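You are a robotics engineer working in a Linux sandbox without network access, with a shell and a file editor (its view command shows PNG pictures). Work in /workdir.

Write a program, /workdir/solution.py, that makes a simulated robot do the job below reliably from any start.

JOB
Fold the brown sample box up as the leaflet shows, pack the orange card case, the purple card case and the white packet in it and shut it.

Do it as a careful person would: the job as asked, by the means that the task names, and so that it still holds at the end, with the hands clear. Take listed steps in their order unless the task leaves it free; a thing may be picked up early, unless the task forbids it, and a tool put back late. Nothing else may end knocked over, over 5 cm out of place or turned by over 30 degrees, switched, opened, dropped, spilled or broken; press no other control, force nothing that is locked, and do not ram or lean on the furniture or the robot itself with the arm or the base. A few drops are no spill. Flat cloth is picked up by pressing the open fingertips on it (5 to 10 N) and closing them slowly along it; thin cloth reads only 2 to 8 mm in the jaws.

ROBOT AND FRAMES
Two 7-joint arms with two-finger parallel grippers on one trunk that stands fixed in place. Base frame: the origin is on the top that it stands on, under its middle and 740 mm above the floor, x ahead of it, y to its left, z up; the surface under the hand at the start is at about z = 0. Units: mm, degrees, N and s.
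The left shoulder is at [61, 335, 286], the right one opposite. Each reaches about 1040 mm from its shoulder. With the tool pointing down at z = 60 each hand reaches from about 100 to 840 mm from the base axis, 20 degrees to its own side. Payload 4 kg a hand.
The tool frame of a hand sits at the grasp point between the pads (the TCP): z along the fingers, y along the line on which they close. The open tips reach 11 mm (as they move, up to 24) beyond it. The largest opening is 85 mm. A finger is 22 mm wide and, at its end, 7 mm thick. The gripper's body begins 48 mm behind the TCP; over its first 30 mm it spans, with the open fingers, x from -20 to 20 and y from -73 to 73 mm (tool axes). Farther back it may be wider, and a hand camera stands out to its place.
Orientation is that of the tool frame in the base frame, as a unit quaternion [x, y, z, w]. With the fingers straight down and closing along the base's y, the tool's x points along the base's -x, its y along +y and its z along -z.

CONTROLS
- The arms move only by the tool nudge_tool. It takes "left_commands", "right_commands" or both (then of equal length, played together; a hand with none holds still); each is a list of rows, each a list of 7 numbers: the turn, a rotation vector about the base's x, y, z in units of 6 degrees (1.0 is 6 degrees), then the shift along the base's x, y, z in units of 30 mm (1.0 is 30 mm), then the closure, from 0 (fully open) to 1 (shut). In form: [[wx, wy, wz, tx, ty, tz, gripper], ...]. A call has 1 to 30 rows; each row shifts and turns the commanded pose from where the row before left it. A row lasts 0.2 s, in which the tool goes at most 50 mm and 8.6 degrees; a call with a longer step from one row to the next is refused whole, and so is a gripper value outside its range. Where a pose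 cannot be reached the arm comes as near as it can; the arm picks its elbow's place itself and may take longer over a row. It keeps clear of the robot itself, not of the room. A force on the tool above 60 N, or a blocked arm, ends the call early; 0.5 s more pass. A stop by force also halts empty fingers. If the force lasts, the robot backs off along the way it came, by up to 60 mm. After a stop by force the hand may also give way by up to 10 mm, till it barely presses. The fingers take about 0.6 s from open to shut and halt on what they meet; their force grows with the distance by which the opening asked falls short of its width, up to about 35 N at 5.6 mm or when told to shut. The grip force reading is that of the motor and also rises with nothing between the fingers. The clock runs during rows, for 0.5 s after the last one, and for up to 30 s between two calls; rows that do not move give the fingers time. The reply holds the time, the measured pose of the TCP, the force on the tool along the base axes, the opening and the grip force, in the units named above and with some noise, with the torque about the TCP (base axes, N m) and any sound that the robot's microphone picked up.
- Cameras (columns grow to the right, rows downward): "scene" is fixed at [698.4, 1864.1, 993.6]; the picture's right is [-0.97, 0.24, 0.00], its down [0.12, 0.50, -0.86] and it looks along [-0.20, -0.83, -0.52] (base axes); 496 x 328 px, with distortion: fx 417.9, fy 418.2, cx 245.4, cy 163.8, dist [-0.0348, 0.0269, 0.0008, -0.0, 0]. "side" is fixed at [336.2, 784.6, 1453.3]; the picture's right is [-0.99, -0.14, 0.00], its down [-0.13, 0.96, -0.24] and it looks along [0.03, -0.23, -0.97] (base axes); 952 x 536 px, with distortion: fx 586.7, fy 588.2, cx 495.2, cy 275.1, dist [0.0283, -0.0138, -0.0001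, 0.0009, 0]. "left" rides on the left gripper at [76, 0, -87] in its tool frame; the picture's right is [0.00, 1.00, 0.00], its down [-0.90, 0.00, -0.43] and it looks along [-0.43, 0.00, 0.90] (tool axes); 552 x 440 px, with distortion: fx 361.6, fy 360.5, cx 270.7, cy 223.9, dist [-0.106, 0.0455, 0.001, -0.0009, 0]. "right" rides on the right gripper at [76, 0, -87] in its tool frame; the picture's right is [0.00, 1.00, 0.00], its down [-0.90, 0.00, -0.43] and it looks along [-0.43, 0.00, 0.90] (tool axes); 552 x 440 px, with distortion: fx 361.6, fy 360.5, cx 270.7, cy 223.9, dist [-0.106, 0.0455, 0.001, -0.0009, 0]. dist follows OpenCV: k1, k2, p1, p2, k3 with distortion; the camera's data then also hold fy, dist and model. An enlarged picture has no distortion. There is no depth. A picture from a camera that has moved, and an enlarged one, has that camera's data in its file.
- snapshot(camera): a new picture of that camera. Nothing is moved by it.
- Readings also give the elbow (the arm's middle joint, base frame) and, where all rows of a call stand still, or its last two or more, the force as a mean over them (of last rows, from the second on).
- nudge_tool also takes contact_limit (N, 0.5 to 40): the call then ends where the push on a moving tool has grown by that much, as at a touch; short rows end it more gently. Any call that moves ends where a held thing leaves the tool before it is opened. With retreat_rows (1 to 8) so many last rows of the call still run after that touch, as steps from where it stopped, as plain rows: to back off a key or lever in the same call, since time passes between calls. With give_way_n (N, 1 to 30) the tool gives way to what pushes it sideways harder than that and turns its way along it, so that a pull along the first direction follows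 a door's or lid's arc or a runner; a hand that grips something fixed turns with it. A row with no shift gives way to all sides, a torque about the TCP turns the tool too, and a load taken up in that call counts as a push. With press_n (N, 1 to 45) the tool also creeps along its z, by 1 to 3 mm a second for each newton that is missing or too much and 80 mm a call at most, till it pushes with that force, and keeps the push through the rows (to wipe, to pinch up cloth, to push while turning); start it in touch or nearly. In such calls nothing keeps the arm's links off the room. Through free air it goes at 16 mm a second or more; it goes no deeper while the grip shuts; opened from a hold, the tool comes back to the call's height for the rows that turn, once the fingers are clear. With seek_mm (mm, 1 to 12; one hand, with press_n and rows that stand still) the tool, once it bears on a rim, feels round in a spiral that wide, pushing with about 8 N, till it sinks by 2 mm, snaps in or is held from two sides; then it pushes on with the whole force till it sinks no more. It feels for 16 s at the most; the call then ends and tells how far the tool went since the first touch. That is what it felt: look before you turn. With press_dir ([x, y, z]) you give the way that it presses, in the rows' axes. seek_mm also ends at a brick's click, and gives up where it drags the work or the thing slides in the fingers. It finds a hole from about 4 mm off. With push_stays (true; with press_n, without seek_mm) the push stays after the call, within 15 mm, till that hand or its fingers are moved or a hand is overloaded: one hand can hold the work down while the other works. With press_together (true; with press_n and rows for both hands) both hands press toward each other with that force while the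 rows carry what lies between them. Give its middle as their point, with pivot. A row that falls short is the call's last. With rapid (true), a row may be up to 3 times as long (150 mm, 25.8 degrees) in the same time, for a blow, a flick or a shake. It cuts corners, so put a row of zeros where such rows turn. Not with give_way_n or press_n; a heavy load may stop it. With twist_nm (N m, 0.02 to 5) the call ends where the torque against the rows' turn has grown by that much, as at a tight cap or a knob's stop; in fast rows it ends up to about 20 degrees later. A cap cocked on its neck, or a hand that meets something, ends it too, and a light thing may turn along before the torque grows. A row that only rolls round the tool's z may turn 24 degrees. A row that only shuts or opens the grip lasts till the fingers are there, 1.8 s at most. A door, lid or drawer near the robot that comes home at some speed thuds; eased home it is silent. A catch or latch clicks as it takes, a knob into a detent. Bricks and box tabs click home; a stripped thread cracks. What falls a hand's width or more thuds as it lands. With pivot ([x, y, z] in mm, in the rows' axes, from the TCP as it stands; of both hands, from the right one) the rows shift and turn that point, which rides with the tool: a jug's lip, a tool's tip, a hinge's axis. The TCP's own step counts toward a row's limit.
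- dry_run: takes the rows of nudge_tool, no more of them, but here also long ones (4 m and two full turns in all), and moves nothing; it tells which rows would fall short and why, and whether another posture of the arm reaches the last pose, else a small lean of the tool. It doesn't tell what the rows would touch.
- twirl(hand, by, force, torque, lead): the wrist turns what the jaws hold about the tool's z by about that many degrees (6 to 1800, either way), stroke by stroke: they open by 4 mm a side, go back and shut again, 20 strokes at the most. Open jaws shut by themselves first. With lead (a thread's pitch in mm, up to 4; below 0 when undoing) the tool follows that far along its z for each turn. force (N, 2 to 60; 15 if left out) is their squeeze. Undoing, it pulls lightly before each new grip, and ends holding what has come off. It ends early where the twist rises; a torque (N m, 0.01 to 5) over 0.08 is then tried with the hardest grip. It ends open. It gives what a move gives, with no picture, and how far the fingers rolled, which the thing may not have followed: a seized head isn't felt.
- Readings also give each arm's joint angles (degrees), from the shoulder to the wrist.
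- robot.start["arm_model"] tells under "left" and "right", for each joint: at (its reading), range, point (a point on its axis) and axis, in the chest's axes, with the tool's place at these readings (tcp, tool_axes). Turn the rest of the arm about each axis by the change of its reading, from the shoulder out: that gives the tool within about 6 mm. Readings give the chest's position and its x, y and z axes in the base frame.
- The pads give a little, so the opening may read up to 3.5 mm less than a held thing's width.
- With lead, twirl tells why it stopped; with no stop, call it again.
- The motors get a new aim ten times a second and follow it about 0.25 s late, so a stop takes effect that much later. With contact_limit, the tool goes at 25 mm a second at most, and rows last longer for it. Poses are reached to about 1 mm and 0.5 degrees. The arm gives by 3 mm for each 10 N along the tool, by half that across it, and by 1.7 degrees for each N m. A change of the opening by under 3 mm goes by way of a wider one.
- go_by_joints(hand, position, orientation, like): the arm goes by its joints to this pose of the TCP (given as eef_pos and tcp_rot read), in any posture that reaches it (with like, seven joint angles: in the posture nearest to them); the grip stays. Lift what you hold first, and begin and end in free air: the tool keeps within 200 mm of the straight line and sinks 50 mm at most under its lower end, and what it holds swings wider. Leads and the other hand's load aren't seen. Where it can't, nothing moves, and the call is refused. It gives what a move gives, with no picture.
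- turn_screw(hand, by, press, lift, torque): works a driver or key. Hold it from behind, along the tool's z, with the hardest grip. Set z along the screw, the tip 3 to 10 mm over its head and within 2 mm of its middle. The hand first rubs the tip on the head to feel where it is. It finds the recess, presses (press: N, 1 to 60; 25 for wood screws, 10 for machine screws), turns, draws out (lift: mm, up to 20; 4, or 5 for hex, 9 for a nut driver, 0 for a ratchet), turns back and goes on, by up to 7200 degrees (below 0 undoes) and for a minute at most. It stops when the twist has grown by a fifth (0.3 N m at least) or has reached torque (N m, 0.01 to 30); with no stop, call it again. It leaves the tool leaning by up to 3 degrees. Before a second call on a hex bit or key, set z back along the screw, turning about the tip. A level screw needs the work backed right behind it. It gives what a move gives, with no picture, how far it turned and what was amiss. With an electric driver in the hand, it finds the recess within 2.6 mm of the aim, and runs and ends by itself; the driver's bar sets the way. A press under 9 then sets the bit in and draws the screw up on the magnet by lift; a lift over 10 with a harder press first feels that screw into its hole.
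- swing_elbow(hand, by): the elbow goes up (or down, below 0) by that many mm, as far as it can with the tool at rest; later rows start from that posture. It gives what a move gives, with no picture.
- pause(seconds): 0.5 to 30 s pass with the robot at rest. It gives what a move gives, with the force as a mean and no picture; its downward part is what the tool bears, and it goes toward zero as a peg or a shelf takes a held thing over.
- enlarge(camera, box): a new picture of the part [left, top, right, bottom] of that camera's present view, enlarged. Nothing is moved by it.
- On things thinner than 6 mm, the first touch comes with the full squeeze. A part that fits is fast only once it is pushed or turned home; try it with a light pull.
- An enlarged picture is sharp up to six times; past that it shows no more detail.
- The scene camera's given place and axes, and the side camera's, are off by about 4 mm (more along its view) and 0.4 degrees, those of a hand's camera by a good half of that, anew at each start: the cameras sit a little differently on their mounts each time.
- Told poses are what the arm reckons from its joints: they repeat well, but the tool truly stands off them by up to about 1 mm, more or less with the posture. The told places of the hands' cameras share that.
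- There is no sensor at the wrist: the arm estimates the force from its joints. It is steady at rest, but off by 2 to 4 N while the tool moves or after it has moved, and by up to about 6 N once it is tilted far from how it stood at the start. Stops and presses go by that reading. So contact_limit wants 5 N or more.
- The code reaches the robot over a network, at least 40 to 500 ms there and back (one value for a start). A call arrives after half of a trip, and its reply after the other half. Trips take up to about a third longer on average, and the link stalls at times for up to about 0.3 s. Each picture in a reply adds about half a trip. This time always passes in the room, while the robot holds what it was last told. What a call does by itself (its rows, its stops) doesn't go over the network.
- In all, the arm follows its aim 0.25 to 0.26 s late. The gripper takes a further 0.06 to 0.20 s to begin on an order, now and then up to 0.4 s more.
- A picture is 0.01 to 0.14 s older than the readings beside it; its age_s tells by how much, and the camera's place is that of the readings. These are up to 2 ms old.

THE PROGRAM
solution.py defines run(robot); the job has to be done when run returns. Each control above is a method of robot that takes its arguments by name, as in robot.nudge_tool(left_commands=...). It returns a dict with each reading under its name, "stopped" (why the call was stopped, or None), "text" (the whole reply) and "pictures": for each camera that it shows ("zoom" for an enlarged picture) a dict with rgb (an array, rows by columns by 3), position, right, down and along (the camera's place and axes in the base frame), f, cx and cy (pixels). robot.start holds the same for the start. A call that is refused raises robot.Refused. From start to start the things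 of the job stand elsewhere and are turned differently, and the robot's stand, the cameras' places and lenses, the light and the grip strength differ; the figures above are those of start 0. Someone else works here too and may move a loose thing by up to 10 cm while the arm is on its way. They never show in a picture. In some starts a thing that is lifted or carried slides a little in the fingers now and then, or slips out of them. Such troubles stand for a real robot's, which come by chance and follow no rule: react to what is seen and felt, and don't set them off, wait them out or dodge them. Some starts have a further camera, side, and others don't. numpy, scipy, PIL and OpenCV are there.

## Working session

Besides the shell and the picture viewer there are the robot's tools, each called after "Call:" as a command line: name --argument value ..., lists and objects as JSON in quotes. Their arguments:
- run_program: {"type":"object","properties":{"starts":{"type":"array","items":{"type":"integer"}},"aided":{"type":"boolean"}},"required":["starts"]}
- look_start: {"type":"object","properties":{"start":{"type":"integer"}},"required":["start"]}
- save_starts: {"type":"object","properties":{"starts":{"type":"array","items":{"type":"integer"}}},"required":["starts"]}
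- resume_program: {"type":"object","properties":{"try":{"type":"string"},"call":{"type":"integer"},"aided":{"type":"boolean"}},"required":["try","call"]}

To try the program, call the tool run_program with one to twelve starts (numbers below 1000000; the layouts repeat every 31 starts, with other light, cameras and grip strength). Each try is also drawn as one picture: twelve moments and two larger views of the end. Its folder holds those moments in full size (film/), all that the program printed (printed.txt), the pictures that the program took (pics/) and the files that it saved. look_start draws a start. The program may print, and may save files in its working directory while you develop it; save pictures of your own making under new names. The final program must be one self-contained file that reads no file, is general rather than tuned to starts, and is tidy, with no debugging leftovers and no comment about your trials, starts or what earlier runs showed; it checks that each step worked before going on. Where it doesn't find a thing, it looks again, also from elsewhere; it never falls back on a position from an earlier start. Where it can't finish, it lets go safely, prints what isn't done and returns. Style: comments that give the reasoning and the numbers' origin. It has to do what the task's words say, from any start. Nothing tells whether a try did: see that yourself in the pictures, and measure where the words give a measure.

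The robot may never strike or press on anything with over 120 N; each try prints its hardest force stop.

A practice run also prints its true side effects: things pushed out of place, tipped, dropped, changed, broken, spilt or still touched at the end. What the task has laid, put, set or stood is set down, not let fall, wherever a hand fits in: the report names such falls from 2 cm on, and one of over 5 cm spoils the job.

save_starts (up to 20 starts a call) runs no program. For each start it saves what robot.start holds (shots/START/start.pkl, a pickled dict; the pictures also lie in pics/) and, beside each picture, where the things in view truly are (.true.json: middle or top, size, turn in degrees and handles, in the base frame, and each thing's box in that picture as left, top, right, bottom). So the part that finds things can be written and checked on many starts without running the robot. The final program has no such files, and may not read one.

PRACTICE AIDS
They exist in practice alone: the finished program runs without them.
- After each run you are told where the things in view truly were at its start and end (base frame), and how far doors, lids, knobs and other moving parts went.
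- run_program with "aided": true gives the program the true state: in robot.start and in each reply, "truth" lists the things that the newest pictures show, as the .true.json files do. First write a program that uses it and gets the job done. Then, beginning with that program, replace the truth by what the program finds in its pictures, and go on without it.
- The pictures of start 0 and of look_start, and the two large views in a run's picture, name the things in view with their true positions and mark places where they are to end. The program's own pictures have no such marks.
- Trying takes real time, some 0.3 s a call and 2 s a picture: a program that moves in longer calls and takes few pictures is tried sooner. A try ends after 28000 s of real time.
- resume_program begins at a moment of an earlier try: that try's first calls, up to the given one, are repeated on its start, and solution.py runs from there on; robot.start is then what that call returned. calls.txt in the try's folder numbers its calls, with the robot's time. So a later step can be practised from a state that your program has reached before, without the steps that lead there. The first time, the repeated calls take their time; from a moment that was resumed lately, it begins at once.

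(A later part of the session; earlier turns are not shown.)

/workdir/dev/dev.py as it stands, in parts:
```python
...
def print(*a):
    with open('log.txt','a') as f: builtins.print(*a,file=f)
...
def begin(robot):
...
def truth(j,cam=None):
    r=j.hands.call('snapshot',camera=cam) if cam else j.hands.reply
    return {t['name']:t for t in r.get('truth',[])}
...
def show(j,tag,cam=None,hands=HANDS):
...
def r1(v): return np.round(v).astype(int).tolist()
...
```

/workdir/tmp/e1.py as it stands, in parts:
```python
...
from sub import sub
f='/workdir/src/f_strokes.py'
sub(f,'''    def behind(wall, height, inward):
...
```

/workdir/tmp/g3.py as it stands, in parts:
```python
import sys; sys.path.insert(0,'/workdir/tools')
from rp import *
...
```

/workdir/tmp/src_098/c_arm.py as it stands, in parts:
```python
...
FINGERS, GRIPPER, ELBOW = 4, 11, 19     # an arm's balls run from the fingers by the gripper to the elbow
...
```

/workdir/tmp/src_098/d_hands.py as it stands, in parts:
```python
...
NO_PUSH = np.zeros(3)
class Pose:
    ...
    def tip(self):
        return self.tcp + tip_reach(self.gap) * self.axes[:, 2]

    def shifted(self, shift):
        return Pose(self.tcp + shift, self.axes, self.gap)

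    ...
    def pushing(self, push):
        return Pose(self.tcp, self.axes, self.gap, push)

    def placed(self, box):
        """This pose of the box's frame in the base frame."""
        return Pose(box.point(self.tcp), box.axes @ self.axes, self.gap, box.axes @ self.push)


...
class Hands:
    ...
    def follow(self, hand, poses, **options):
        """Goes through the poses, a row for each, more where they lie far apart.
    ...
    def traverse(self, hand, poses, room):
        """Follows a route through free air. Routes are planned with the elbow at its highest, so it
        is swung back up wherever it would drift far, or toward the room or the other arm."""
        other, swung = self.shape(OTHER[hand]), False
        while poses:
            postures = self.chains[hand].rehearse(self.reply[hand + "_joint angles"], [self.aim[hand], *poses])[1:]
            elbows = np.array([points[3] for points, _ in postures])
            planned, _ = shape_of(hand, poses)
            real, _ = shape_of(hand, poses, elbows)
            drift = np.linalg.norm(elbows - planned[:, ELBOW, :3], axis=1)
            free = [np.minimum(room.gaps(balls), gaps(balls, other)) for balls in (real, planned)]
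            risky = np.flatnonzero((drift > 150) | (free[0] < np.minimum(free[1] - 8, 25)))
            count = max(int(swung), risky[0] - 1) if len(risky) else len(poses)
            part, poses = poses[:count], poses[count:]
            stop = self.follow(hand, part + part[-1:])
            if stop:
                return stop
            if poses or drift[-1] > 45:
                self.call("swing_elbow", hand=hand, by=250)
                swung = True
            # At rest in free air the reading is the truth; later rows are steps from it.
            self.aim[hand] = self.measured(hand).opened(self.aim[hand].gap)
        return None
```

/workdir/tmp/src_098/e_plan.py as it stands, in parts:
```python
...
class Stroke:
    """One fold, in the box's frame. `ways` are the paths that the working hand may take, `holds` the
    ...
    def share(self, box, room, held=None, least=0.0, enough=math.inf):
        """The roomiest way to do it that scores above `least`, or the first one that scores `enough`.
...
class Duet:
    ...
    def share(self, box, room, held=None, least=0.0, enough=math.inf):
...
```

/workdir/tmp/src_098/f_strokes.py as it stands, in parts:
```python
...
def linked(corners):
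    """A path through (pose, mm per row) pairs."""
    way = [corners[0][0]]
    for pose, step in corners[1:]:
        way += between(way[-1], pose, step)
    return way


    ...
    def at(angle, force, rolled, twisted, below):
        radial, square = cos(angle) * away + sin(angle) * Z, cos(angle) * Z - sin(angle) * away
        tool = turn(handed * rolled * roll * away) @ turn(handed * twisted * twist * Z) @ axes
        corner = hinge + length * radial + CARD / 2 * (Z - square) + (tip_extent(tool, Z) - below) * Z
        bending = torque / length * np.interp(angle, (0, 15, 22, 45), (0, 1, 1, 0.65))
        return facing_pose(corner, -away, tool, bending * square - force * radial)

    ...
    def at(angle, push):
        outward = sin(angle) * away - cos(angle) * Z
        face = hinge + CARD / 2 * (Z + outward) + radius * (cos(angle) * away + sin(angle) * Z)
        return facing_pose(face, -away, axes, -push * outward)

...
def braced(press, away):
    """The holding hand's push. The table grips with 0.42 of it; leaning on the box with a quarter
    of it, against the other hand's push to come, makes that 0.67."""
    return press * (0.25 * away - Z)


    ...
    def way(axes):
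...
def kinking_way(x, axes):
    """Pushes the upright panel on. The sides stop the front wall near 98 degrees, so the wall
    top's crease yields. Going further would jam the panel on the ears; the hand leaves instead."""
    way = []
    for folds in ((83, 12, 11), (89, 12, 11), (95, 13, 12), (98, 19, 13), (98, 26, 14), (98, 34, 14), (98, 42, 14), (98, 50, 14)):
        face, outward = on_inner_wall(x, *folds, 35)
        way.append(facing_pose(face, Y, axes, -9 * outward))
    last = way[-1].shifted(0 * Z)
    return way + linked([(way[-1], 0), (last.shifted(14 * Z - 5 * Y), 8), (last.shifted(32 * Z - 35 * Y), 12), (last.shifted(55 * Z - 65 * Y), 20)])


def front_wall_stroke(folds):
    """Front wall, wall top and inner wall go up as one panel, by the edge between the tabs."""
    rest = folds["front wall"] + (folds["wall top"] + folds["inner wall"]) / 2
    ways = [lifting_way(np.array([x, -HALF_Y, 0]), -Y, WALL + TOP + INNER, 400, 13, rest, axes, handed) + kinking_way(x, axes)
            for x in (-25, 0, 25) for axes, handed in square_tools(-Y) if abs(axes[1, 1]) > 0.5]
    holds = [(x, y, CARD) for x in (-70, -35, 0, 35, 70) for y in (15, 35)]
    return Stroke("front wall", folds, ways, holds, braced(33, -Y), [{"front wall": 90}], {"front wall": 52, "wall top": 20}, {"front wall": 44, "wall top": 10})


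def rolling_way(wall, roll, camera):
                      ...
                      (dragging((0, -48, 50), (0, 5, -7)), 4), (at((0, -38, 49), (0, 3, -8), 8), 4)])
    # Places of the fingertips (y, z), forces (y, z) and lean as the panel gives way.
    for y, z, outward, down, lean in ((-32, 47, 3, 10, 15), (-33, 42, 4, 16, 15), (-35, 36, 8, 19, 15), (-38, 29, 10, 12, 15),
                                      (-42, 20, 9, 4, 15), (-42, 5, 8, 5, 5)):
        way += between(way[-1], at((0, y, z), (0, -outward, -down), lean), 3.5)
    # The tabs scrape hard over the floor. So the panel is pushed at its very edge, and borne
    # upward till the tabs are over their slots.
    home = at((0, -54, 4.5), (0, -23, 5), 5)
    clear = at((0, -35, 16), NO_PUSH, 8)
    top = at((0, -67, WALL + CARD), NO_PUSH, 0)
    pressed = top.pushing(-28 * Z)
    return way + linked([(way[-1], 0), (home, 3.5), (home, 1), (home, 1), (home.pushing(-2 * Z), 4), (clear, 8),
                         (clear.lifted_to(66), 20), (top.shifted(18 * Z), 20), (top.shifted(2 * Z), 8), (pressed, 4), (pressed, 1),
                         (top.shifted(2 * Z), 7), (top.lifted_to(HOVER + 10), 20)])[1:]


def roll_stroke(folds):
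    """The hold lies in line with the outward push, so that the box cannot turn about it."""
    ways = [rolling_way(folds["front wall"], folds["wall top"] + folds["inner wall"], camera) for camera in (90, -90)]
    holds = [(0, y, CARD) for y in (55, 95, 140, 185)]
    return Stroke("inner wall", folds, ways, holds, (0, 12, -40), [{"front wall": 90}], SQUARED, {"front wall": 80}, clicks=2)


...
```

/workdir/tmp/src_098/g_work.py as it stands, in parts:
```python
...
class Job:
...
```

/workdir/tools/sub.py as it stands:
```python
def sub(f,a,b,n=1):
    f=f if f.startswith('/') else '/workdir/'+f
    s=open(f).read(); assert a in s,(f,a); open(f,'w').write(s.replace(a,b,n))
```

```bash
cd /workdir; cat > tmp/e2.py <<'E'
import sys; sys.path.insert(0,'/workdir/tools')
from sub import sub
f='/workdir/src/f_strokes.py'
sub(f,'''    return Stroke("front wall", folds, ways, holds, braced(33, -Y), [{"front wall": 90}], {"front wall": 52, "wall top": 20}, {"front wall": 44, "wall top": 10})''',
'''    stages = [{"front wall": 98, "wall top": top, "inner wall": 13} for top in (0, 20, 45)]
    return Stroke("front wall", folds, ways, holds, braced(33, -Y), stages, {"front wall": 52, "wall top": 20}, {"front wall": 44, "wall top": 17})''')
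sub(f,'''    last = way[-1].shifted(0 * Z)
    return way + linked([(way[-1], 0), (last.shifted(14 * Z - 5 * Y), 8), (last.shifted(32 * Z - 35 * Y), 12), (last.shifted(55 * Z - 65 * Y), 20)])''',
'''    last = way[-1]
    return way + linked([(last, 0), (last.shifted(14 * Z - 5 * Y), 8), (last.shifted(32 * Z - 35 * Y), 12), (last.shifted(55 * Z - 65 * Y), 20)])''')
sub(f,'''(home, 3.5), (home, 1), (home, 1), (home.pushing(-2 * Z), 4), (clear, 8),''','''(home, 3.5), (home, 1), (home, 1), (seated, 3), (seated, 1), (home.pushing(-5 * Z), 4), (clear, 8),''')
sub(f,'''    clear = at((0, -35, 16), NO_PUSH, 8)
''','''    seated = home.pushing((0, -21, -8))
    clear = at((0, -35, 16), NO_PUSH, 8)
''')
f='/workdir/src/d_hands.py'
sub(f,'''            if poses or drift[-1] > 45:
''','''            if poses or np.linalg.norm(self.reply[hand + "_elbow"] - planned[-1, ELBOW, :3]) > 45:
''')
E
python3 tmp/e2.py; cat > dev/t5.py <<'E'
LIMIT=1500
def main(robot):
    j=begin(robot); H=j.hands; Job.settle=lambda j,u:None
    u=roll_stroke(j.box.folds); plan=u.share(j.box,j.room,j.held); loc=plan.legs[0]; way=[p.placed(j.box) for p in loc]
    k=min(i for i,p in enumerate(loc) if p.tip[2]<5.1 and p.tip[1]<-41); w=plan.worker
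    H.follow(w,way[:k]); n=2
    for i in range(k,k+26,n):
        r=H.follow(w,way[i:i+n]); p=loc[i+n-1]; T=truth(j,'side')
        show(j,f"{i+n} aim {r1(p.tip)} p{r1(p.push)} {r} "+' '.join('%.1f'%T.get('brown sample box '+x,{}).get('now',-1) for x in('front wall','wall top','inner wall')))
    H.follow(w,way[k+26:]); show(j,'done','side'); print('clicks',H.clicks)
E
./b.sh dev/t5.py 092_start113 224
```

```text
(no output)
```

Call:
resume_program --try "092_start113" --call 224 --aided true

```text
start 113: the program ran to its end; ended at 393 s after 34 calls; force stops 0; side effects: samples lid is still touched; picture: runs/100_start113/film.png
truly, at the start (base frame, mm): brown sample box middle [293.0, 392.0, 2.0], turned -141.0 degrees; orange card case middle [445.0, 657.0, 9.0], turned -14.0 degrees; brown sample box inside top [294.0, 390.0, 3.0], turned -141.0 degrees; purple card case middle [672.0, 292.0, 9.0], turned -179.0 degrees; white packet middle [621.0, 541.0, 10.0], turned -128.0 degrees; leaflet middle [495.0, -3.0, 133.0], turned -136.0 degrees; brown sample box right lid wing middle [305.0, 163.0, 2.0], turned to 0.0 degrees (shut 90.0, open 0.0); brown sample box lid flap middle [461.0, 183.0, 2.0], turned to 0.0 degrees (shut 90.0, open 0.0); brown sample box left side middle [405.0, 482.0, 2.0], turned to 0.0 degrees (shut 90.0, open 0.0); brown sample box lid middle [408.0, 249.0, 2.0], turned to -0.0 degrees (shut 90.0, open 0.0); brown sample box left front ear middle [344.0, 557.0, 2.0], turned to -0.0 degrees (shut 90.0, open 0.0); brown sample box left back ear middle [464.0, 409.0, 2.0], turned to 0.0 degrees (shut 90.0, open 0.0); brown sample box right back ear middle [240.0, 228.0, 2.0], turned to 0.0 degrees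 (shut 90.0, open 0.0); brown sample box back wall middle [352.0, 318.0, 2.0], turned to -0.0 degrees (shut 90.0, open 0.0); brown sample box left lid wing middle [514.0, 331.0, 2.0], turned to 0.0 degrees (shut 90.0, open 0.0); brown sample box front wall middle [234.0, 465.0, 2.0], turned to -0.0 degrees (shut 90.0, open 0.0)
truly, at the end (base frame, mm): brown sample box middle [381.0, 274.0, 2.0], turned 18.0 degrees; orange card case middle [480.0, 752.0, 9.0], turned -13.0 degrees; brown sample box inside top [380.0, 275.0, 3.0], turned 18.0 degrees; purple card case middle [672.0, 292.0, 9.0], turned -179.0 degrees; white packet middle [690.0, 611.0, 10.0], turned -123.0 degrees; brown sample box lid middle [324.0, 448.0, 1.0], turned to 0.4 degrees (shut 90.0, open 0.0); brown sample box wall top middle [402.0, 208.0, 47.0], turned to 85.0 degrees (shut 90.0, open 0.0); brown sample box inner wall middle [401.0, 212.0, 25.0], turned to 94.0 degrees (shut 90.0, open 0.0); brown sample box front wall middle [403.0, 205.0, 24.0], turned to 89.4 degrees (shut 90.0, open 0.0); brown sample box lid flap middle [297.0, 528.0, 1.0], turned to 0.2 degrees (shut 90.0, open 0.0); brown sample box back wall middle [351.0, 363.0, 2.0], turned to -0.5 degrees (shut 90.0, open 0.0); brown sample box right front ear middle [491.0, 238.0, 25.0], turned to 89.6 degrees (shut 90.0, open 0.0); brown sample box left front ear middle [313.0, 179.0, 25.0], turned to 89.6 degrees (shut 90.0, open 0.0); brown sample box right lid wing middle [450.0, 492.0, 2.0], turned to 0.3 degrees (shut 90.0, open 0.0); brown sample box left lid wing middle [195.0, 409.0, 2.0], turned to 0.3 degrees (shut 90.0, open 0.0); brown sample box right back ear middle [482.0, 401.0, 24.0], turned to -32.6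 degrees (shut 90.0, open 0.0)
truly, parts that move: brown sample box right lid wing turns from 90 (shut) to 0 (open) degrees: 0 at the start, 0 to 0.3 on the way, 0.3 at the end; brown sample box lid flap turns from 90 (shut) to 0 (open) degrees: 0 at the start, 0 to 0.2 on the way, 0.2 at the end; brown sample box left side turns from 90 (shut) to 0 (open) degrees: 0 at the start, 0 to 90.1 on the way, 89.9 at the end; brown sample box lid turns from 90 (shut) to 0 (open) degrees: -0 at the start, -0 to 1.9 on the way, 0.4 at the end; brown sample box left front ear turns from 90 (shut) to 0 (open) degrees: -0 at the start, -0 to 89.6 on the way, 89.6 at the end; brown sample box left back ear turns from 90 (shut) to 0 (open) degrees: 0 at the start, 0 to 0 on the way, 0 at the end; brown sample box right back ear turns from 90 (shut) to 0 (open) degrees: 0 at the start, -32.6 to 0 on the way, -32.6 at the end; brown sample box back wall turns from 90 (shut) to 0 (open) degrees: -0 at the start, -2.2 to -0 on the way, -0.5 at the end
```

```bash
cd /workdir; d=$(ls -d runs/* | tail -1); echo $d; cat $d/log.txt | cut -c1-220
```

```text
runs/100_start113
resume ('092_start113', 224)
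[228] 42 aim [0, -44, 5] p[0, -10, -4] None 88.7 77.1 91.5 d[0.3, 0.2] 0.0 FW=89 WT=77 IW=92 LS=90 LFE=90 RS=90 RFE=90 | l [-0.3, 185.2, 5.5] f[-1, -10, 41] | r [0.8, -43.4, 6.3] f[0, 10, 6]
[230] 44 aim [0, -47, 5] p[0, -14, -1] None 89.0 73.6 97.7 d[0.3, 0.2] 0.0 WT=74 IW=97 | l [-0.3, 185.2, 5.5] f[-1, -9, 41] | r [0.9, -45.4, 6.3] f[0, 17, 2]
[232] 46 aim [0, -51, 5] p[0, -19, 2] None 89.9 70.8 109.3 d[0.3, 0.2] 0.0 FW=90 WT=71 IW=109 | l [-0.2, 184.9, 5.5] f[1, -13, 41] | r [1.1, -52.2, 5.5] f[0, 17, -1]
[234] 48 aim [0, -54, 4] p[0, -23, 5] None 89.9 71.2 108.9 d[0.3, 0.2] 0.0 BW=-2 LID=2 | l [-0.2, 184.9, 5.5] f[0, -13, 40] | r [1.0, -52.3, 6.0] f[2, 27, -3]
[236] 50 aim [0, -54, 4] p[0, -23, 5] None 89.9 71.3 108.9 d[0.2, 0.0] -0.1  | l [-0.2, 184.8, 5.5] f[0, -14, 40] | r [1.0, -52.3, 6.0] f[2, 27, -4]
[238] 52 aim [0, -54, 4] p[0, -22, -4] None 89.9 71.8 108.4 d[0.3, -0.4] -0.3 TILT1  | l [-0.2, 184.8, 5.5] f[0, -14, 40] | r [1.1, -52.5, 5.5] f[3, 26, 5]
[240] 54 aim [0, -54, 4] p[0, -21, -8] None 89.8 73.3 107.0 d[0.2, -0.6] -0.2 TILT1 WT=73 IW=107 | l [-0.2, 184.8, 5.5] f[0, -14, 40] | r [1.0, -52.6, 5.4] f[3, 26, 8]
[242] 56 aim [0, -54, 4] p[0, -10, -6] None 89.8 75.0 105.3 d[0.2, -0.6] -0.2 WT=75 IW=106 BW=-1 | l [-0.3, 184.7, 5.5] f[-1, -14, 40] | r [1.0, -52.5, 5.0] f[1, 14, 7]
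[244] 58 aim [0, -54, 4] p[0, 0, -5] None 89.7 75.9 104.4 d[0.2, -0.6] -0.2 WT=76 IW=104 | l [-0.2, 184.8, 5.5] f[0, -13, 40] | r [0.8, -52.3, 4.1] f[2, 5, 3]
[246] 60 aim [0, -45, 10] p[0, 0, -2] None 89.6 75.7 103.1 d[0.0, -0.6] -0.1 IW=103 | l [-0.2, 184.8, 5.5] f[0, -14, 39] | r [-0.8, -45.6, 7.3] f[-1, 0, -1]
[248] 62 aim [0, -35, 16] p[0, 0, 0] None 89.6 75.7 103.1 d[0.0, -0.6] -0.1  | l [-0.2, 184.8, 5.5] f[0, -14, 39] | r [-0.2, -34.9, 15.3] f[1, -1, -1]
[250] 64 aim [0, -35, 49] p[0, 0, 0] None 89.6 75.7 103.1 d[0.1, -0.4] -0.2  | l [-0.3, 184.8, 5.5] f[0, -14, 39] | r [0.0, -35.2, 49.7] f[1, 0, -2]
[252] 66 aim [0, -51, 66] p[0, 0, 0] None 89.6 75.7 103.1 d[0.2, -0.1] -0.1 RS=0 | l [-0.3, 184.9, 5.5] f[0, -13, 40] | r [0.2, -51.0, 66.6] f[1, 1, -1]
   TEXT 253 heard: click, click
[254] done t=392 box [380.7, 274.0] y18.3 FW=89 WT=85 IW=94 LFE=90 RFE=90 RBE=-33 | l [-0.3, 184.9, 5.5] f[0, -12, 40] | r [0.2, -67.3, 85.1] f[1, 1, -2]
clicks 2
```

```bash
cd /workdir; cat src/a_geometry.py; sed -n 60,178p src/b_box.py; sed -n 250,282p src/f_strokes.py
```

```text
import collections
import copy
import functools
import itertools
import math

import cv2
import numpy as np
from scipy.linalg import block_diag
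from scipy.spatial.distance import cdist
from scipy.spatial.transform import Rotation

X, Y, Z = np.eye(3)
HANDS = ("left", "right")
OTHER = {"left": "right", "right": "left"}


class Trouble(Exception):
    """A step could not be done; the text says which."""


# ---------------------------------------------------------------- geometry

def unit(v):
    v = np.asarray(v, float)
    return v / np.maximum(np.sqrt(dot(v, v)), 1e-9)[..., None]


def dot(a, b):
    return np.einsum("...i,...i->...", a, b)


def cos(degrees):
    return np.cos(np.radians(degrees))


def sin(degrees):
    return np.sin(np.radians(degrees))


def wrap(degrees):
    return (degrees + 180) % 360 - 180


def bearing(v):
    v = np.asarray(v, float)
    return np.degrees(np.arctan2(v[..., 1], v[..., 0]))


def level(degrees):
    """The level unit vector with this bearing."""
    degrees = np.asarray(degrees, float)
    return np.stack([cos(degrees), sin(degrees), np.zeros_like(degrees)], axis=-1)


def turn(vector):
    """The rotation matrix of a rotation vector in degrees."""
    return Rotation.from_rotvec(np.radians(vector)).as_matrix()


def turn_vector(matrix):
    return np.degrees(Rotation.from_matrix(matrix).as_rotvec())


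def downward(camera, lean=(0.0, 0.0, 0.0)):
    """Tool axes with the fingers down, the camera on the side with that bearing and
    the wrist leaning over by the level vector `lean` (degrees)."""
    x = level(camera)
    z = np.broadcast_to(-Z, x.shape)
    return turn(np.cross(Z, lean)) @ np.stack([x, np.cross(z, x), z], axis=-1)


def corners_of(xs, ys, zs):
    return np.array(list(itertools.product(xs, ys, zs)), float)


def grid(xs, ys):
    """Points on the table's plane, x along the columns."""
    x, y = np.meshgrid(xs, ys)
    return np.stack([x, y, np.zeros_like(x)], axis=-1).astype(float)


def outside(points, solid):
    """How far points lie outside a convex solid, which is rows of outward normal and offset."""
    return functools.reduce(np.maximum, (points[..., :3] @ face[:3] - face[3] for face in solid))


class Frame:
    """The place and turn of a thing that lies level."""

    def __init__(self, x, y, yaw, z=0.0):
        self.origin = np.array([x, y, z], float)
        self.yaw = yaw
        self.axes = np.array([[cos(yaw), -sin(yaw), 0], [sin(yaw), cos(yaw), 0], Z])

    def point(self, local):
        return self.origin + np.asarray(local, float) @ self.axes.T

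    def local(self, point):
        return (np.asarray(point, float) - self.origin) @ self.axes

    def motions(self, points, _):
        """How points of the thing move with its x, y and yaw."""
        return np.stack(np.broadcast_arrays(X, Y, np.radians(np.cross(Z, points - self.origin))), axis=1)


def moved(before, after, lever=150.0):
    """How far a thing has moved, at a point that far from its middle."""
    return np.linalg.norm(after.origin - before.origin) + lever * math.radians(abs(wrap(after.yaw - before.yaw)))

# Once the inner wall is rolled in, it holds all of these square.
SQUARED = dict.fromkeys(("front wall", "wall top", "inner wall", "left side", "right side", "left front ear", "right front ear"), 90.0)


class Box(Frame):
    """Where the box lies and how far each crease is folded (degrees from flat)."""

    name = "brown sample box"

    def __init__(self, x, y, yaw, folds=None):
        super().__init__(x, y, yaw)
        self.folds = {**dict.fromkeys(PANELS, 0.0), **(folds or {})}

    def at(self, x, y, yaw):
        return Box(x, y, yaw, self.folds)

    def folded(self, folds):
        return Box(*self.origin[:2], self.yaw, {**self.folds, **folds})

    def rolled(self):
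        return self.folds["front wall"] > 80 and self.folds["wall top"] + self.folds["inner wall"] > 155

    def pinned(self, y):
        """The box as it stands while it is pinned to the table there: behind the floor, that tips the tray up."""
        if y < HALF_Y:
            return self
        lid = self.folds["lid"] * (y < LID_CREASE)
        bend = self.folds["back wall"] + self.folds["lid"] - lid
        return self.folded({"floor": bend, "back wall": bend, "lid": lid})

    def bears(self, point):
        """Whether a panel that lies flat is under this point."""
        return any(outline[:, 2].max() < 2 * CARD and cv2.pointPolygonTest(outline[:, :2].astype(np.float32), tuple(point[:2]), False) > 0
                   for outline in map(self.outline, PANELS))

    def placing(self, name):
        """Rotation and shift that take a panel from the flat blank to its place."""
        parent, crease, away, _ = PANELS[name]
        axes, origin = self.placing(parent) if parent else (self.axes, self.origin)
        fold = turn(self.folds[name] * np.cross(away, Z))
        hinge = np.array([*crease, CARD / 2])
        return axes @ fold, origin + axes @ (hinge - fold @ hinge)

    def placings(self):
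        return tuple(map(np.array, zip(*map(self.placing, PANELS))))

    def stepped(self, step):
        """The box with its numbers changed: x, y, yaw and the folds."""
        return Box(*(self.origin[:2] + step[:2]), self.yaw + step[2], {name: self.folds[name] + more for name, more in zip(PANELS, step[3:])})

    def motions(self, points, panels):
        """How points on these panels move with each of the box's numbers."""
        axes, origins = self.placings
        hinges = origins + dot(axes, np.array([[(*panel[1], CARD / 2)] for panel in PANELS.values()]))
        creases = dot(axes, np.array([[np.cross(panel[2], Z)] for panel in PANELS.values()]))
        folding = np.radians(np.cross(creases, points[:, None] - hinges)) * HANGS_ON[panels, :, None]
        return np.concatenate([super().motions(points, panels), folding], axis=1)

    def on_panel(self, name, flat, depth=CARD / 2):
        """Where points of the flat blank now are; depth 0 is the box's outer face."""
        axes, origin = self.placing(name)
        flat = np.asarray(flat, float)
        return origin + np.concatenate([flat, np.full((*flat.shape[:-1], 1), depth)], axis=-1) @ axes.T

    def outline(self, name, depth=CARD / 2):
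        return self.on_panel(name, PANELS[name][3], depth)

    def cloud(self):
        """Points all over the card, to keep the hands off it."""
        return self.point(folded_points(tuple(self.folds.items())))


@functools.lru_cache(maxsize=500)
def folded_points(folds):
    box = Box(0, 0, 0, dict(folds))
    return np.vstack([box.on_panel(name, cover(panel[3])) for name, panel in PANELS.items()])


def cover(outline, spacing=24.0):
    """Points on the rim and the face of an outline, at most `spacing` apart."""
    corners = np.array(outline, float)
    rim = [a + (b - a) * t for a, b in zip(corners, np.roll(corners, -1, axis=0))
           for t in np.linspace(0, 1, math.ceil(np.linalg.norm(b - a) / spacing), endpoint=False)]
    low, high = corners.min(0), corners.max(0)
    xs, ys = (np.linspace(a, b, math.ceil((b - a) / spacing) + 1)[1:-1] for a, b in zip(low, high))
    face = [(x, y) for x in xs for y in ys if cv2.pointPolygonTest(corners.astype(np.float32), (x, y), False) > 0]
    return np.array(rim + face)


# Width, length and height of what is packed.
SIZES = {"orange card case": (59, 99, 18), "purple card case": (59, 99, 18), "white packet": (44, 66, 20)}


class Item(Frame):
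    """A thing to pack: origin under its middle, x along its width."""

    def __init__(self, name, x, y, yaw, z=0.0):
        super().__init__(x, y, yaw, z)
        self.name, self.size = name, np.array(SIZES[name], float)

    def at(self, x, y, yaw):
        return Item(self.name, x, y, yaw, self.origin[2])

    @property
    def placings(self):
        return self.axes[None], self.origin[None]

    def stepped(self, step):
        return self.at(*(self.origin[:2] + step[:2]), self.yaw + step[2])

    def corners(self, margin=0.0):
        return self.point(corners_of((-1, 1), (-1, 1), (-1, 1)) * (self.size / 2 + margin) + self.size[2] / 2 * Z)

    def balls(self):
        half = (self.size - self.size[2]) / 2
        spots = grid(np.linspace(-half[0], half[0], 3), np.linspace(-half[1], half[1], 5)).reshape(-1, 3)
        return as_balls(self.point(spots + self.size[2] / 2 * Z), 0.7 * self.size[2])

def behind_lid(wall, lid, radius, axes):
    """The fingers pushing the lid on: with their flank on its end, or on the flap if that is met
    first, while it leans back over them; then with their rim on its outer face."""
    box = Box(0, 0, 0, {"back wall": wall, "lid": lid})
    upright = bearing(-axes[1:, 2])
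    end, spot = box.on_panel("lid", [(0, FLAP_CREASE + 1), (0, LID_CREASE + radius)], 0)
    flap = max(0.0, FLAP * sin(upright - 68 - (wall + lid) / 2)) * Y
    point = end + flap + min(LID - radius, end[2] - 8) * axes[:, 2] if wall + lid < upright else spot
    return facing_pose(point, -Y, axes, 300 / max(radius, 25) * box.placing("lid")[0][:, 2])


def lowered(folds):
    """The lid's angle at which the flap is taken in hand; it is lower already on a second try."""
    return np.clip(folds["lid"] + 16, 63, 70)


def raising_legs(folds, camera, lean):
    """One hand's part in shutting the box: it raises the back wall, brings the lid over, and then
    pins it beside its crease: lightly while the flap is bent against the lid's spring, then hard
    enough to take that spring away. Till the wall stands, the fingers go slowly and keep to the lid's end.
    Else the wall lags behind, and the lid bends over and jams its wings on the ears. So would a lid that is
    still bent from an earlier try; that one is pushed beside its crease, as soon as the hand fits in there."""
    wall, lid, low, axes = folds["back wall"], folds["lid"], lowered(folds), downward(camera, lean * Y)
    far, near, bent = LID - 15, 70, np.clip(lid + 12, 14, low)
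    inmost = far if lid < 20 else 10

    def raising(angle):
        bend = np.interp(angle, (wall, 90), (lid, bent))
        return behind_lid(angle, bend, np.interp(angle + bend + lean, (100, 125), (far, inmost)), axes)

    touch = raising(wall).pushing(NO_PUSH)
    beside = touch.shifted(28 * Y)          # beyond the flap, which overhangs the lid's end
    rising = linked([(beside.lifted_to(max(HOVER, beside.tip[2]) + 25), 0), (beside, 25), (touch, 8)])
```

```bash
cd /workdir; cat src/f_tmove.py src/h_view.py
```

```text
# ---------------------------------------------------------------- where to put things

ROOMY = 12.0                     # a stroke with this score leaves enough margin for the arms' sway
ENOUGH = 7.0                     # with this score it is still done where the box lies
BLANK_MIDDLE = np.array([0.0, 60.0, 0.0])


@functools.cache
def tipped_tools(leans):
    """Tools that close along a frame's x and lean in the plane of their pads."""
    return [(downward(camera, lean * Y), 0.3 * abs(lean)) for camera in (90, -90) for lean in leans]


def best_grip(hand, grips, frames, room, gap):
    """Of grips (pose in a thing's frame, awkwardness), the roomiest for a thing that takes all
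    these frames in turn. Returns its score and the grip."""
    tcp, axes, awkward = (np.array(values) for values in zip(*[(grip.tcp, grip.axes, awkward) for grip, awkward in grips]))
    tcp = np.stack([frame.point(tcp) for frame in frames], axis=1)
    axes = np.stack([frame.axes @ axes for frame in frames], axis=1)
    free = np.minimum(arm_posture(hand, tcp.reshape(-1, 3), axes.reshape(-1, 3, 3))[2].reshape(len(grips), -1).min(axis=1), AMPLE)
    kept = free > 0
    if not kept.any():
        return free.max(), None
    free[kept] = np.minimum(free[kept], room.gaps(arm_shape(hand, tcp[kept], axes[kept], gap)[0]).reshape(kept.sum(), -1).min(axis=1))
    scores = rating(free, awkward)
    return scores.max(), grips[scores.argmax()][0]


def wall_grips(box):
    """The pads on a standing side, low enough to hold it and with the knuckles above it."""
    return [(Pose.of_tip(np.array([s * HALF_X, y, 16.0]), axes), awkward + 0.03 * abs(y))
            for side, s in SIDES.items() if box.folds[side + " side"] > 40
            for y in (-30, 0, 30) for axes, awkward in tipped_tools((0, -18, 18, -32, 32))]


@functools.cache
def dragging_grips():
    """The shut fingertips on the floor. They grip the card better than the table does (0.6 against
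    0.42), so that the flat blank follows them, though it does not turn with them."""
    return [(pressing_pose(np.array([x, y, CARD]), downward(camera, lean)), 0.3 * np.linalg.norm(lean) + 0.03 * abs(y))
            for x in (-80, 0, 80) for y in (0, 180) for camera in range(0, 360, 90) for lean in LEANS[:1] + LEANS[9:17]]


def item_grips(item, leans, across=0, offsets=(0,)):
    """The pads low on an item's sides (`across` 0) or ends (1), off their middle by these shares of their length."""
    tools = [(turn(90 * across * Z) @ axes, awkward) for axes, awkward in tipped_tools(leans)]
    return [(Pose.of_tip(offset * item.size * (Y, X)[across] + (5 + tip_extent(axes, Z)) * Z, axes, item.size[across]), awkward + 40 * abs(offset))
            for axes, awkward in tools for offset in offsets]


def packing_choices(item, box, taken):
    """An item's possible places in the box, and its grips. The cases lie left and right, with room
    for the knuckles toward the sides. The packet goes between them, so it is held by its ends."""
    if item.name == "white packet":
        spots, grips = [(0, 6)], item_grips(item, (0, -15, 15), 1)
    else:
        spots, grips = [(-63, 2), (63, 2)], item_grips(item, (0, -15, 15))
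    points = [box.point((*spot, CARD)) for spot in spots]
    return [Item(item.name, *point[:2], box.yaw + half, CARD) for point in points for half in (0, 180)
            if all(np.linalg.norm(other.origin - point) > 40 for other in taken)], grips


def packed(item, box):
    """Whether an item lies on the floor of the folded box, clear of where the wings and the flap come down."""
    corners = box.local(item.point(grid((-0.5, 0.5), (-0.5, 0.5)).reshape(-1, 3) * item.size))
    return box.rolled() and bool(np.all((corners[:, :2] > (-113, -55)) & (corners[:, :2] < (113, 65))))


class Packing:
    """Stands for the packing and the shutting among the strokes, since the packed box is not slid.
    The `giver` is the hand on whose side the items lie."""
    name = "packing"

    def __init__(self, folds, giver):
        self.folds, self.closing, self.giver = folds, closing_duet(folds), giver

    def share(self, box, room, held=None, least=0.0, enough=math.inf):
        scores = [self.closing.share(box, room, None, least, enough).score]
        for name in list(SIZES)[1:] if scores[0] else []:
            places, grips = packing_choices(Item(name, 0, 0, 0), box, [])
            scores += [best_grip(self.giver, grips, [place], room, FULL_GAP)[0] for place in places[::2]]
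        return Share(min(scores))


def sliding(box, target, bow, count):
    """The box's places on its way to the target, turning by the difference of their yaws;
    its middle swings aside by the vector `bow`."""
    start, end = box.point(BLANK_MIDDLE), target.point(BLANK_MIDDLE)
    places = []
    for t in np.linspace(0, 1, count + 1):
        yaw = box.yaw + wrap(target.yaw - box.yaw) * t
        middle = start + (end - start) * t + bow * sin(180 * t)
        places.append(box.at(*(middle - BLANK_MIDDLE[1] * level(yaw + 90))[:2], yaw))
    return places


class Slide:
    """A hand, its grip on the box, and the way by which it takes the box to a target. `hand` is None
    where there is no way clear of the room and of the `fixed` items."""

    def __init__(self, box, target, room, fixed=()):
        self.target, self.hand = target, None
        grips = wall_grips(box) or dragging_grips()
        if max(best_grip(hand, grips, [box, target], room, 40)[0] for hand in HANDS) < ENOUGH:
            return
        # Flat card that lies under one of the robot's feet has to come out from there.
        beneath = room.floor_gaps(box.cloud()).min() < 10
        for self.bow in [0 * X] + [size * level(side) for size in (40, 90) for side in range(0, 360, 45)]:
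            self.places = sliding(box, target, self.bow, 10)
            clouds = np.array([place.cloud() for place in self.places])
            clear = room.floor_gaps(clouds, beneath).min(axis=1)
            inside = -outside(np.array([place.point(BLANK_MIDDLE) for place in self.places]), room.table)
            if (np.all(clear >= min(clear[0] - 5, 20)) and inside.min() > min(inside[0] - 1, 100)
                    and not any(map(self.sweeps, fixed))):
                score, self.grip, hand = max(((*best_grip(hand, grips, self.places, room, 40), hand) for hand in HANDS), key=lambda plan: plan[0])
                self.hand = hand if score > ENOUGH else None
                return

    def sweeps(self, item):
        return in_the_way(item, self.places, 10) or in_the_way(item, [self.target], 40)


def distance_to(points, boxes):
    """How far points are from under the card, with the box in any of these places."""
    return gaps(as_balls(points * (1, 1, 0))[:, None], thinned(as_balls(np.vstack([box.cloud() for box in boxes]) * (1, 1, 0))))


def in_the_way(item, boxes, margin):
    return distance_to(item.balls()[:, :3], boxes).min() < margin + 10


FOOTING = np.array([(s * x, y, 0) for s in (-1, 1) for x, y in ((HALF_X, -HALF_Y), (LID_X, FLAP_CREASE))])


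def well_placed(box, room, margin=0.0):
    """Whether the floor and the lid lie on the table and the card is clear of all that stands there."""
    return outside(box.point(FOOTING), room.table).max() < -margin and room.floor_gaps(box.cloud()).min() > 25 + margin


def first_move(box, room, strokes, fixed=()):
    """Which of the sides' strokes to begin with, and the drag to the nearest place where it has room (None: here).
    That side is then the handle by which the box can be slid and turned."""
    shifts = grid(*[np.arange(-200, 201, 20)] * 2).reshape(-1, 3)
    for wanted in (1.4 * ROOMY, ROOMY, ENOUGH):
        for shift in shifts[np.argsort(dot(shifts, shifts))]:
            place = box.at(*(box.origin + shift)[:2], box.yaw)
            scores = [stroke.share(place, room, least=wanted if shift.any() else ENOUGH).score for stroke in strokes]
            for i in np.argsort(scores)[::-1][:np.count_nonzero(scores)]:
                if max(best_grip(hand, wall_grips(place.folded(strokes[i].leaves)), [place], room, 40)[0] for hand in HANDS) > ROOMY:
                    slide = Slide(box, place, room, fixed) if shift.any() else None
                    if not slide or slide.hand:
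                        return i, slide
    raise Trouble("no room to begin with a side")


class Itinerary:
    """Finds the places to which the box is slid so that each step has room."""

    def __init__(self, room, steps, giver):
        self.room, self.steps, self.agenda = room, steps, []
        folds = Box(0, 0, 0).folds
        for step in steps:
            self.agenda.append(step(folds))
            folds = {**folds, **self.agenda[-1].leaves}
        self.agenda.append(Packing(folds, giver))
        spots = np.random.default_rng(1).uniform((100, -560, -180), (680, 560, 180), (60000, 3))
        footings = (spots * (1, 1, 0))[:, None] + np.vstack([FOOTING, BLANK_MIDDLE]) @ turn(np.outer(spots[:, 2], Z)).transpose(0, 2, 1)
        self.spots = spots[(outside(footings, room.table).max(axis=1) < 0) & (room.floor_gaps(footings).min(axis=1) > 25)][:6000]
        self.suits = functools.cache(self.suits)

    def suits(self, stroke, spot):
        place = Box(*self.spots[spot], stroke.folds)
        return well_placed(place, self.room) and stroke.share(place, self.room, least=ROOMY, enough=ROOMY).score > ROOMY

    def next_slide(self, box, first, fixed=()):
        """The slide to the nearest place where the most steps from `first` on can be done in a row,
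        and their number. If no such place is in reach, a slide toward one."""
        def costs(frame):
            return np.linalg.norm(self.spots[:, :2] - frame.origin[:2], axis=1) / 60 + np.abs(wrap(self.spots[:, 2] - frame.yaw)) / 20

        best, count, beyond, failures = None, 0, None, 0
        for spot in np.argsort(costs(box)):
            if first + count == len(self.agenda) or failures > 60:
                break
            # The furthest step is asked first: it is the one that other places failed at.
            if all(self.suits(self.agenda[step], spot) for step in range(first + count, first - 1, -1)):
                slide = Slide(box, box.at(*self.spots[spot]), self.room, fixed)
                beyond = beyond or slide.target
                failures += not slide.hand
                while slide.hand and first + count < len(self.agenda) and self.suits(self.agenda[first + count], spot):
                    best, count = slide, count + 1
        if beyond and not best:
            nearer = np.flatnonzero(costs(beyond) < 0.7 * costs(beyond)[costs(box).argmin()])
            halfway = (box.at(*self.spots[spot]) for spot in nearer[np.argsort(np.maximum(costs(box), costs(beyond))[nearer])])
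            slides = (Slide(box, place, self.room, fixed) for place in halfway if well_placed(place, self.room))
            best = next((slide for slide in itertools.islice(slides, 100) if slide.hand), None)
        return best, count

    def slides(self, box, first, fixed=()):
        """The slides from here to the end of the job, as far as they can be foreseen."""
        slides = []
        while first < len(self.agenda) and len(slides) < 8:
            slide, count = self.next_slide(box, first, fixed)
            if slide is None:
                break
            slides.append(slide)
            first += count
            box = slide.target.folded(self.agenda[min(first, len(self.agenda) - 1)].folds)
        return slides


class Carry:
    """A hand, its grip on an item, and where it is to take the item."""

    def __init__(self, hand, item, target, grips, room):
        self.hand, self.item, self.target = hand, item, target
        self.score, self.grip = best_grip(hand, grips, [item, target], room, FULL_GAP)
        self.boxed = target.origin[2] > 0

    def load(self):
        """The held item as balls in the tool's frame."""
        return as_balls((self.item.local(self.item.balls()[:, :3]) - self.grip.tcp) @ self.grip.axes, 10)

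    def wide(self, item):
        return self.grip.placed(item).opened(min(FULL_GAP, self.grip.gap + 24))

    def over(self, item):
        """An item is carried low, so that it would not fall far; it crosses walls with 12 mm to spare."""
        return self.grip.placed(item).opened(0).shifted((WALL + 12 if item.origin[2] > 0 else 20) * Z)

    def has_way(self, start, room, cloud):
        """Whether the hand can get to the item and on to the target, with the other arm out of the way."""
        other = as_balls([SHOULDER[OTHER[self.hand]] + height * Z for height in (0, 70)], 62)
        return bool(route(self.hand, start, self.wide(self.item).lifted_to(HOVER), room, cloud, other)
                    and route(self.hand, self.over(self.item), self.over(self.target), room, cloud, other, self.load()))


def packing_carries(item, box, taken, room):
    """The ways to put an item in the box, the roomiest first."""
    places, grips = packing_choices(item, box, taken)
    carries = [Carry(hand, item, place, grips, room) for hand in HANDS for place in places]
    return sorted((carry for carry in carries if carry.score > 3), key=lambda carry: -carry.score)


def parking_carries(item, room, boxes, later, others):
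    """The ways to set an item down clear of the box in all the places `boxes`: first those that are also
    clear of the `later` ones, and near. Behind the arms' columns it would be hard to get back."""
    spots = grid(np.arange(130, 900, 35), np.arange(-1000, 1001, 35)).reshape(-1, 3)
    spots = spots[(outside(spots, room.table) < -75) & (room.floor_gaps(spots) > 90)]
    free = np.min([distance_to(spots, boxes) - 110] + [np.linalg.norm(spots - other.origin, axis=1) - 125 for other in others], axis=0)
    costs = np.linalg.norm(spots - item.origin, axis=1) + (1000 * (distance_to(spots, later) < 110) if later else 0)
    # Close by a column or a wall, an item is taken by one end and with the hand leaning far over.
    for leans, offsets in (((0, -15, 15, -30, 30), (0,)), ((0, -15, 15, -30, 30, -45, 45), (0, -0.3, 0.3))):
        grips = [grip for across in (0, 1) if item.size[across] < FULL_GAP - 15 for grip in item_grips(item, leans, across, offsets)]
        scores = {hand: best_grip(hand, grips, [item], room, FULL_GAP)[0] for hand in HANDS}
        if max(scores.values()) > ENOUGH:
            break
    choices = [(costs[i] + 60 * max(ROOMY - scores[hand], 0), hand, i) for hand in HANDS if scores[hand] > 0
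               for i in np.flatnonzero(free > 0) if 250 < np.linalg.norm((spots[i] - SHOULDER[hand])[:2]) < 720]
    for _, hand, i in sorted(choices):
        swing = bearing(spots[i] - SHOULDER[hand]) - bearing(item.origin - SHOULDER[hand])
        for twist in (0, -45, 45):
            parked = Item(item.name, *spots[i, :2], item.yaw + swing + twist)
            if best_grip(hand, grips, [parked], room, FULL_GAP)[0] > 2 * ROOMY:
                carry = Carry(hand, item, parked, grips, room)
                if carry.score > 0:
                    yield carry


# ---------------------------------------------------------------- pictures

BOX = Box.name
USUAL_TABLE = np.array([-0.4, 0.02, 4.4])


def log_colours(rgb):
    """Warmth, green and light. Logarithms turn the lighting and a camera's colour cast into offsets."""
    red, green, blue = np.moveaxis(np.log(rgb + 3), -1, 0)
    return np.stack([red - blue, green - (red + blue) / 2, (red + green + blue) / 3])


def table_colour(picture):
    """The blue table's colour in a picture, which gives the camera's offsets."""
    colours = log_colours(cv2.GaussianBlur(np.asarray(picture["rgb"], np.float32)[..., :3], (0, 0), 0.7))
    table = (colours[0] < -0.15) & (np.abs(colours[1] - 0.02) < 0.08) & (colours[2] > 3.4)
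    return np.median(colours[:, table], axis=1) if table.mean() > 0.01 else USUAL_TABLE


class View:
    """A picture with its camera, the colours in it, and the part that is hidden."""

    def __init__(self, camera, picture, table):
        self.camera = camera
        self.told = np.array(picture["position"], float), np.array([picture["right"], picture["down"], picture["along"]], float)
        self.position, self.axes = self.told
        self.focus = np.array([picture["f"], picture.get("fy") or picture["f"]], float)
        self.centre = np.array([picture["cx"], picture["cy"]], float)
        self.lens = np.array(picture.get("dist") if picture.get("dist") is not None else np.zeros(5), float)
        self.rgb = np.asarray(picture["rgb"])[..., :3]
        self.size = np.array(self.rgb.shape[1::-1])
        self.hidden = np.zeros(self.rgb.shape[:2], np.uint8)

        # Relative to the table, warmth is 0.48 on white, 0.75 on the floor and 1.0 on the card, more
        # in its own shade. Orange is warmer still or else less green; purple lacks green.
        smooth = cv2.GaussianBlur(self.rgb.astype(np.float32), (0, 0), 0.7)
        warmth, green, self.light = log_colours(smooth) - table[:, None, None].astype(np.float32)
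        warm, lit = warmth + 0.15 * self.light > 0.85, self.light > -2.0
        orange = warm & ((warmth > np.clip(1.35 - 0.8 * self.light, 1.35, 2.1)) | (green < 0.2 * warmth - 0.23))
        pale = (np.abs(warmth - 0.48) < 0.17) & (np.abs(green) < 0.08) & (self.light > -0.6)
        self.blue = (np.abs(warmth) < 0.2) & (np.abs(green) < 0.09) & (self.light > -1.0)
        self.white = pale & (self.light > 0.35)
        self.shows = {BOX: warm & lit & ~orange, "orange card case": orange & lit, "white packet": pale,
                      "purple card case": (green < np.minimum(-0.15, 0.25 * self.light - 0.15)) & (warmth < 0.5) & lit}
        # Red less blue mixes linearly where an edge is blurred, so that it puts the card's edge right.
        self.tint = (smooth[..., 0] * math.exp(-table[0] - 0.45) - smooth[..., 2]) / math.exp(table[2])

    def correct(self, error):
        """Puts the camera where it is thought to be: shifted (mm) and turned (degrees) along its own axes."""
        position, axes = self.told
        self.position, self.axes = position + error[:3] @ axes, turn(error[3:]).T @ axes

    def hide(self, points):
        """Marks what lies behind the hull of these points."""
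        if np.max((points - self.position) @ self.axes[2]) > 0:
            cv2.fillConvexPoly(self.hidden, cv2.convexHull(np.round(self.pixels(points) * 8).astype(np.int32)), 1, shift=3)

    def without(self, hulls):
        """This view with more hidden."""
        view = copy.copy(self)
        view.hidden = self.hidden.copy()
        for points in hulls:
            view.hide(points)
        return view

    def hide_balls(self, balls):
        around = np.arange(0, 360, 20)
        for *middle, radius in balls:
            toward = middle - self.position
            distance = np.linalg.norm(toward)
            if distance > radius + 15 and toward @ self.axes[2] > 0:
                side = unit(np.cross(toward, self.axes[1]))
                ring = np.outer(cos(around), side) + np.outer(sin(around), np.cross(toward / distance, side))
                self.hide(middle + ring * radius * distance / math.sqrt(distance ** 2 - radius ** 2))

    def hide_fingers(self, pose):
        """The camera's own gripper: pads, links and knuckles, as measured in its pictures."""
        half, reach = pose.gap / 2, tip_reach(pose.gap)
        for s in (-1, 1):
            pad = corners_of((-12.5, 12.5), (s * (half - 1.5), s * (half + 14)), (reach + 2, reach - 40))
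            knuckle = corners_of((-15, 15), (s * (half - 2), s * (half + 28)), (reach - 42,))
            palm = corners_of((-19, 19), (0, s * 68), (-72,))
            for part in (pad, np.vstack([knuckle, palm])):
                self.hide(pose.tcp + part @ pose.axes.T)

    def pixels(self, points):
        seen = (np.asarray(points, float) - self.position) @ self.axes.T
        x, y = np.moveaxis(np.clip(seen[..., :2] / np.maximum(seen[..., 2:], 1.0), -20, 20), -1, 0)
        k1, k2, p1, p2, k3 = self.lens
        square = np.minimum(x * x + y * y, 1.5)     # the lens model holds inside the picture only
        scale = 1 + square * (k1 + square * (k2 + square * k3))
        bent = np.stack([x * scale + 2 * p1 * x * y + p2 * (square + 2 * x * x),
                         y * scale + 2 * p2 * x * y + p1 * (square + 2 * y * y)], axis=-1)
        return bent * self.focus + self.centre

    def sample(self, image, pixels, outside=0.0):
        """An image's values at these pixels."""
        flat = np.asarray(pixels, np.float32).reshape(-1, 2)
        padded = np.resize(flat, (len(flat) // 1000 + 1, 1000, 2))      # remap wants a modest 2-d array
        values = cv2.remap(np.asarray(image, np.float32), padded, None, cv2.INTER_LINEAR,
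                           borderMode=cv2.BORDER_CONSTANT, borderValue=outside)
        return values.ravel()[:len(flat)].reshape(np.shape(pixels)[:-1])

    def evidence(self, name):
        """A picture that is 1 on this thing's colour and on print within it, 0 on what is hidden or white like the arms, else -1."""
        width = 2 * round(6 * self.focus[0] * max(-self.axes[2, 2], 0.3) / self.position[2]) + 1       # 12 mm on the table
        own = cv2.morphologyEx(self.shows[name].astype(np.uint8), cv2.MORPH_CLOSE, np.ones((width, width), np.uint8))
        return np.where(own, 1, self.white - 1) * (1 - self.hidden)
```

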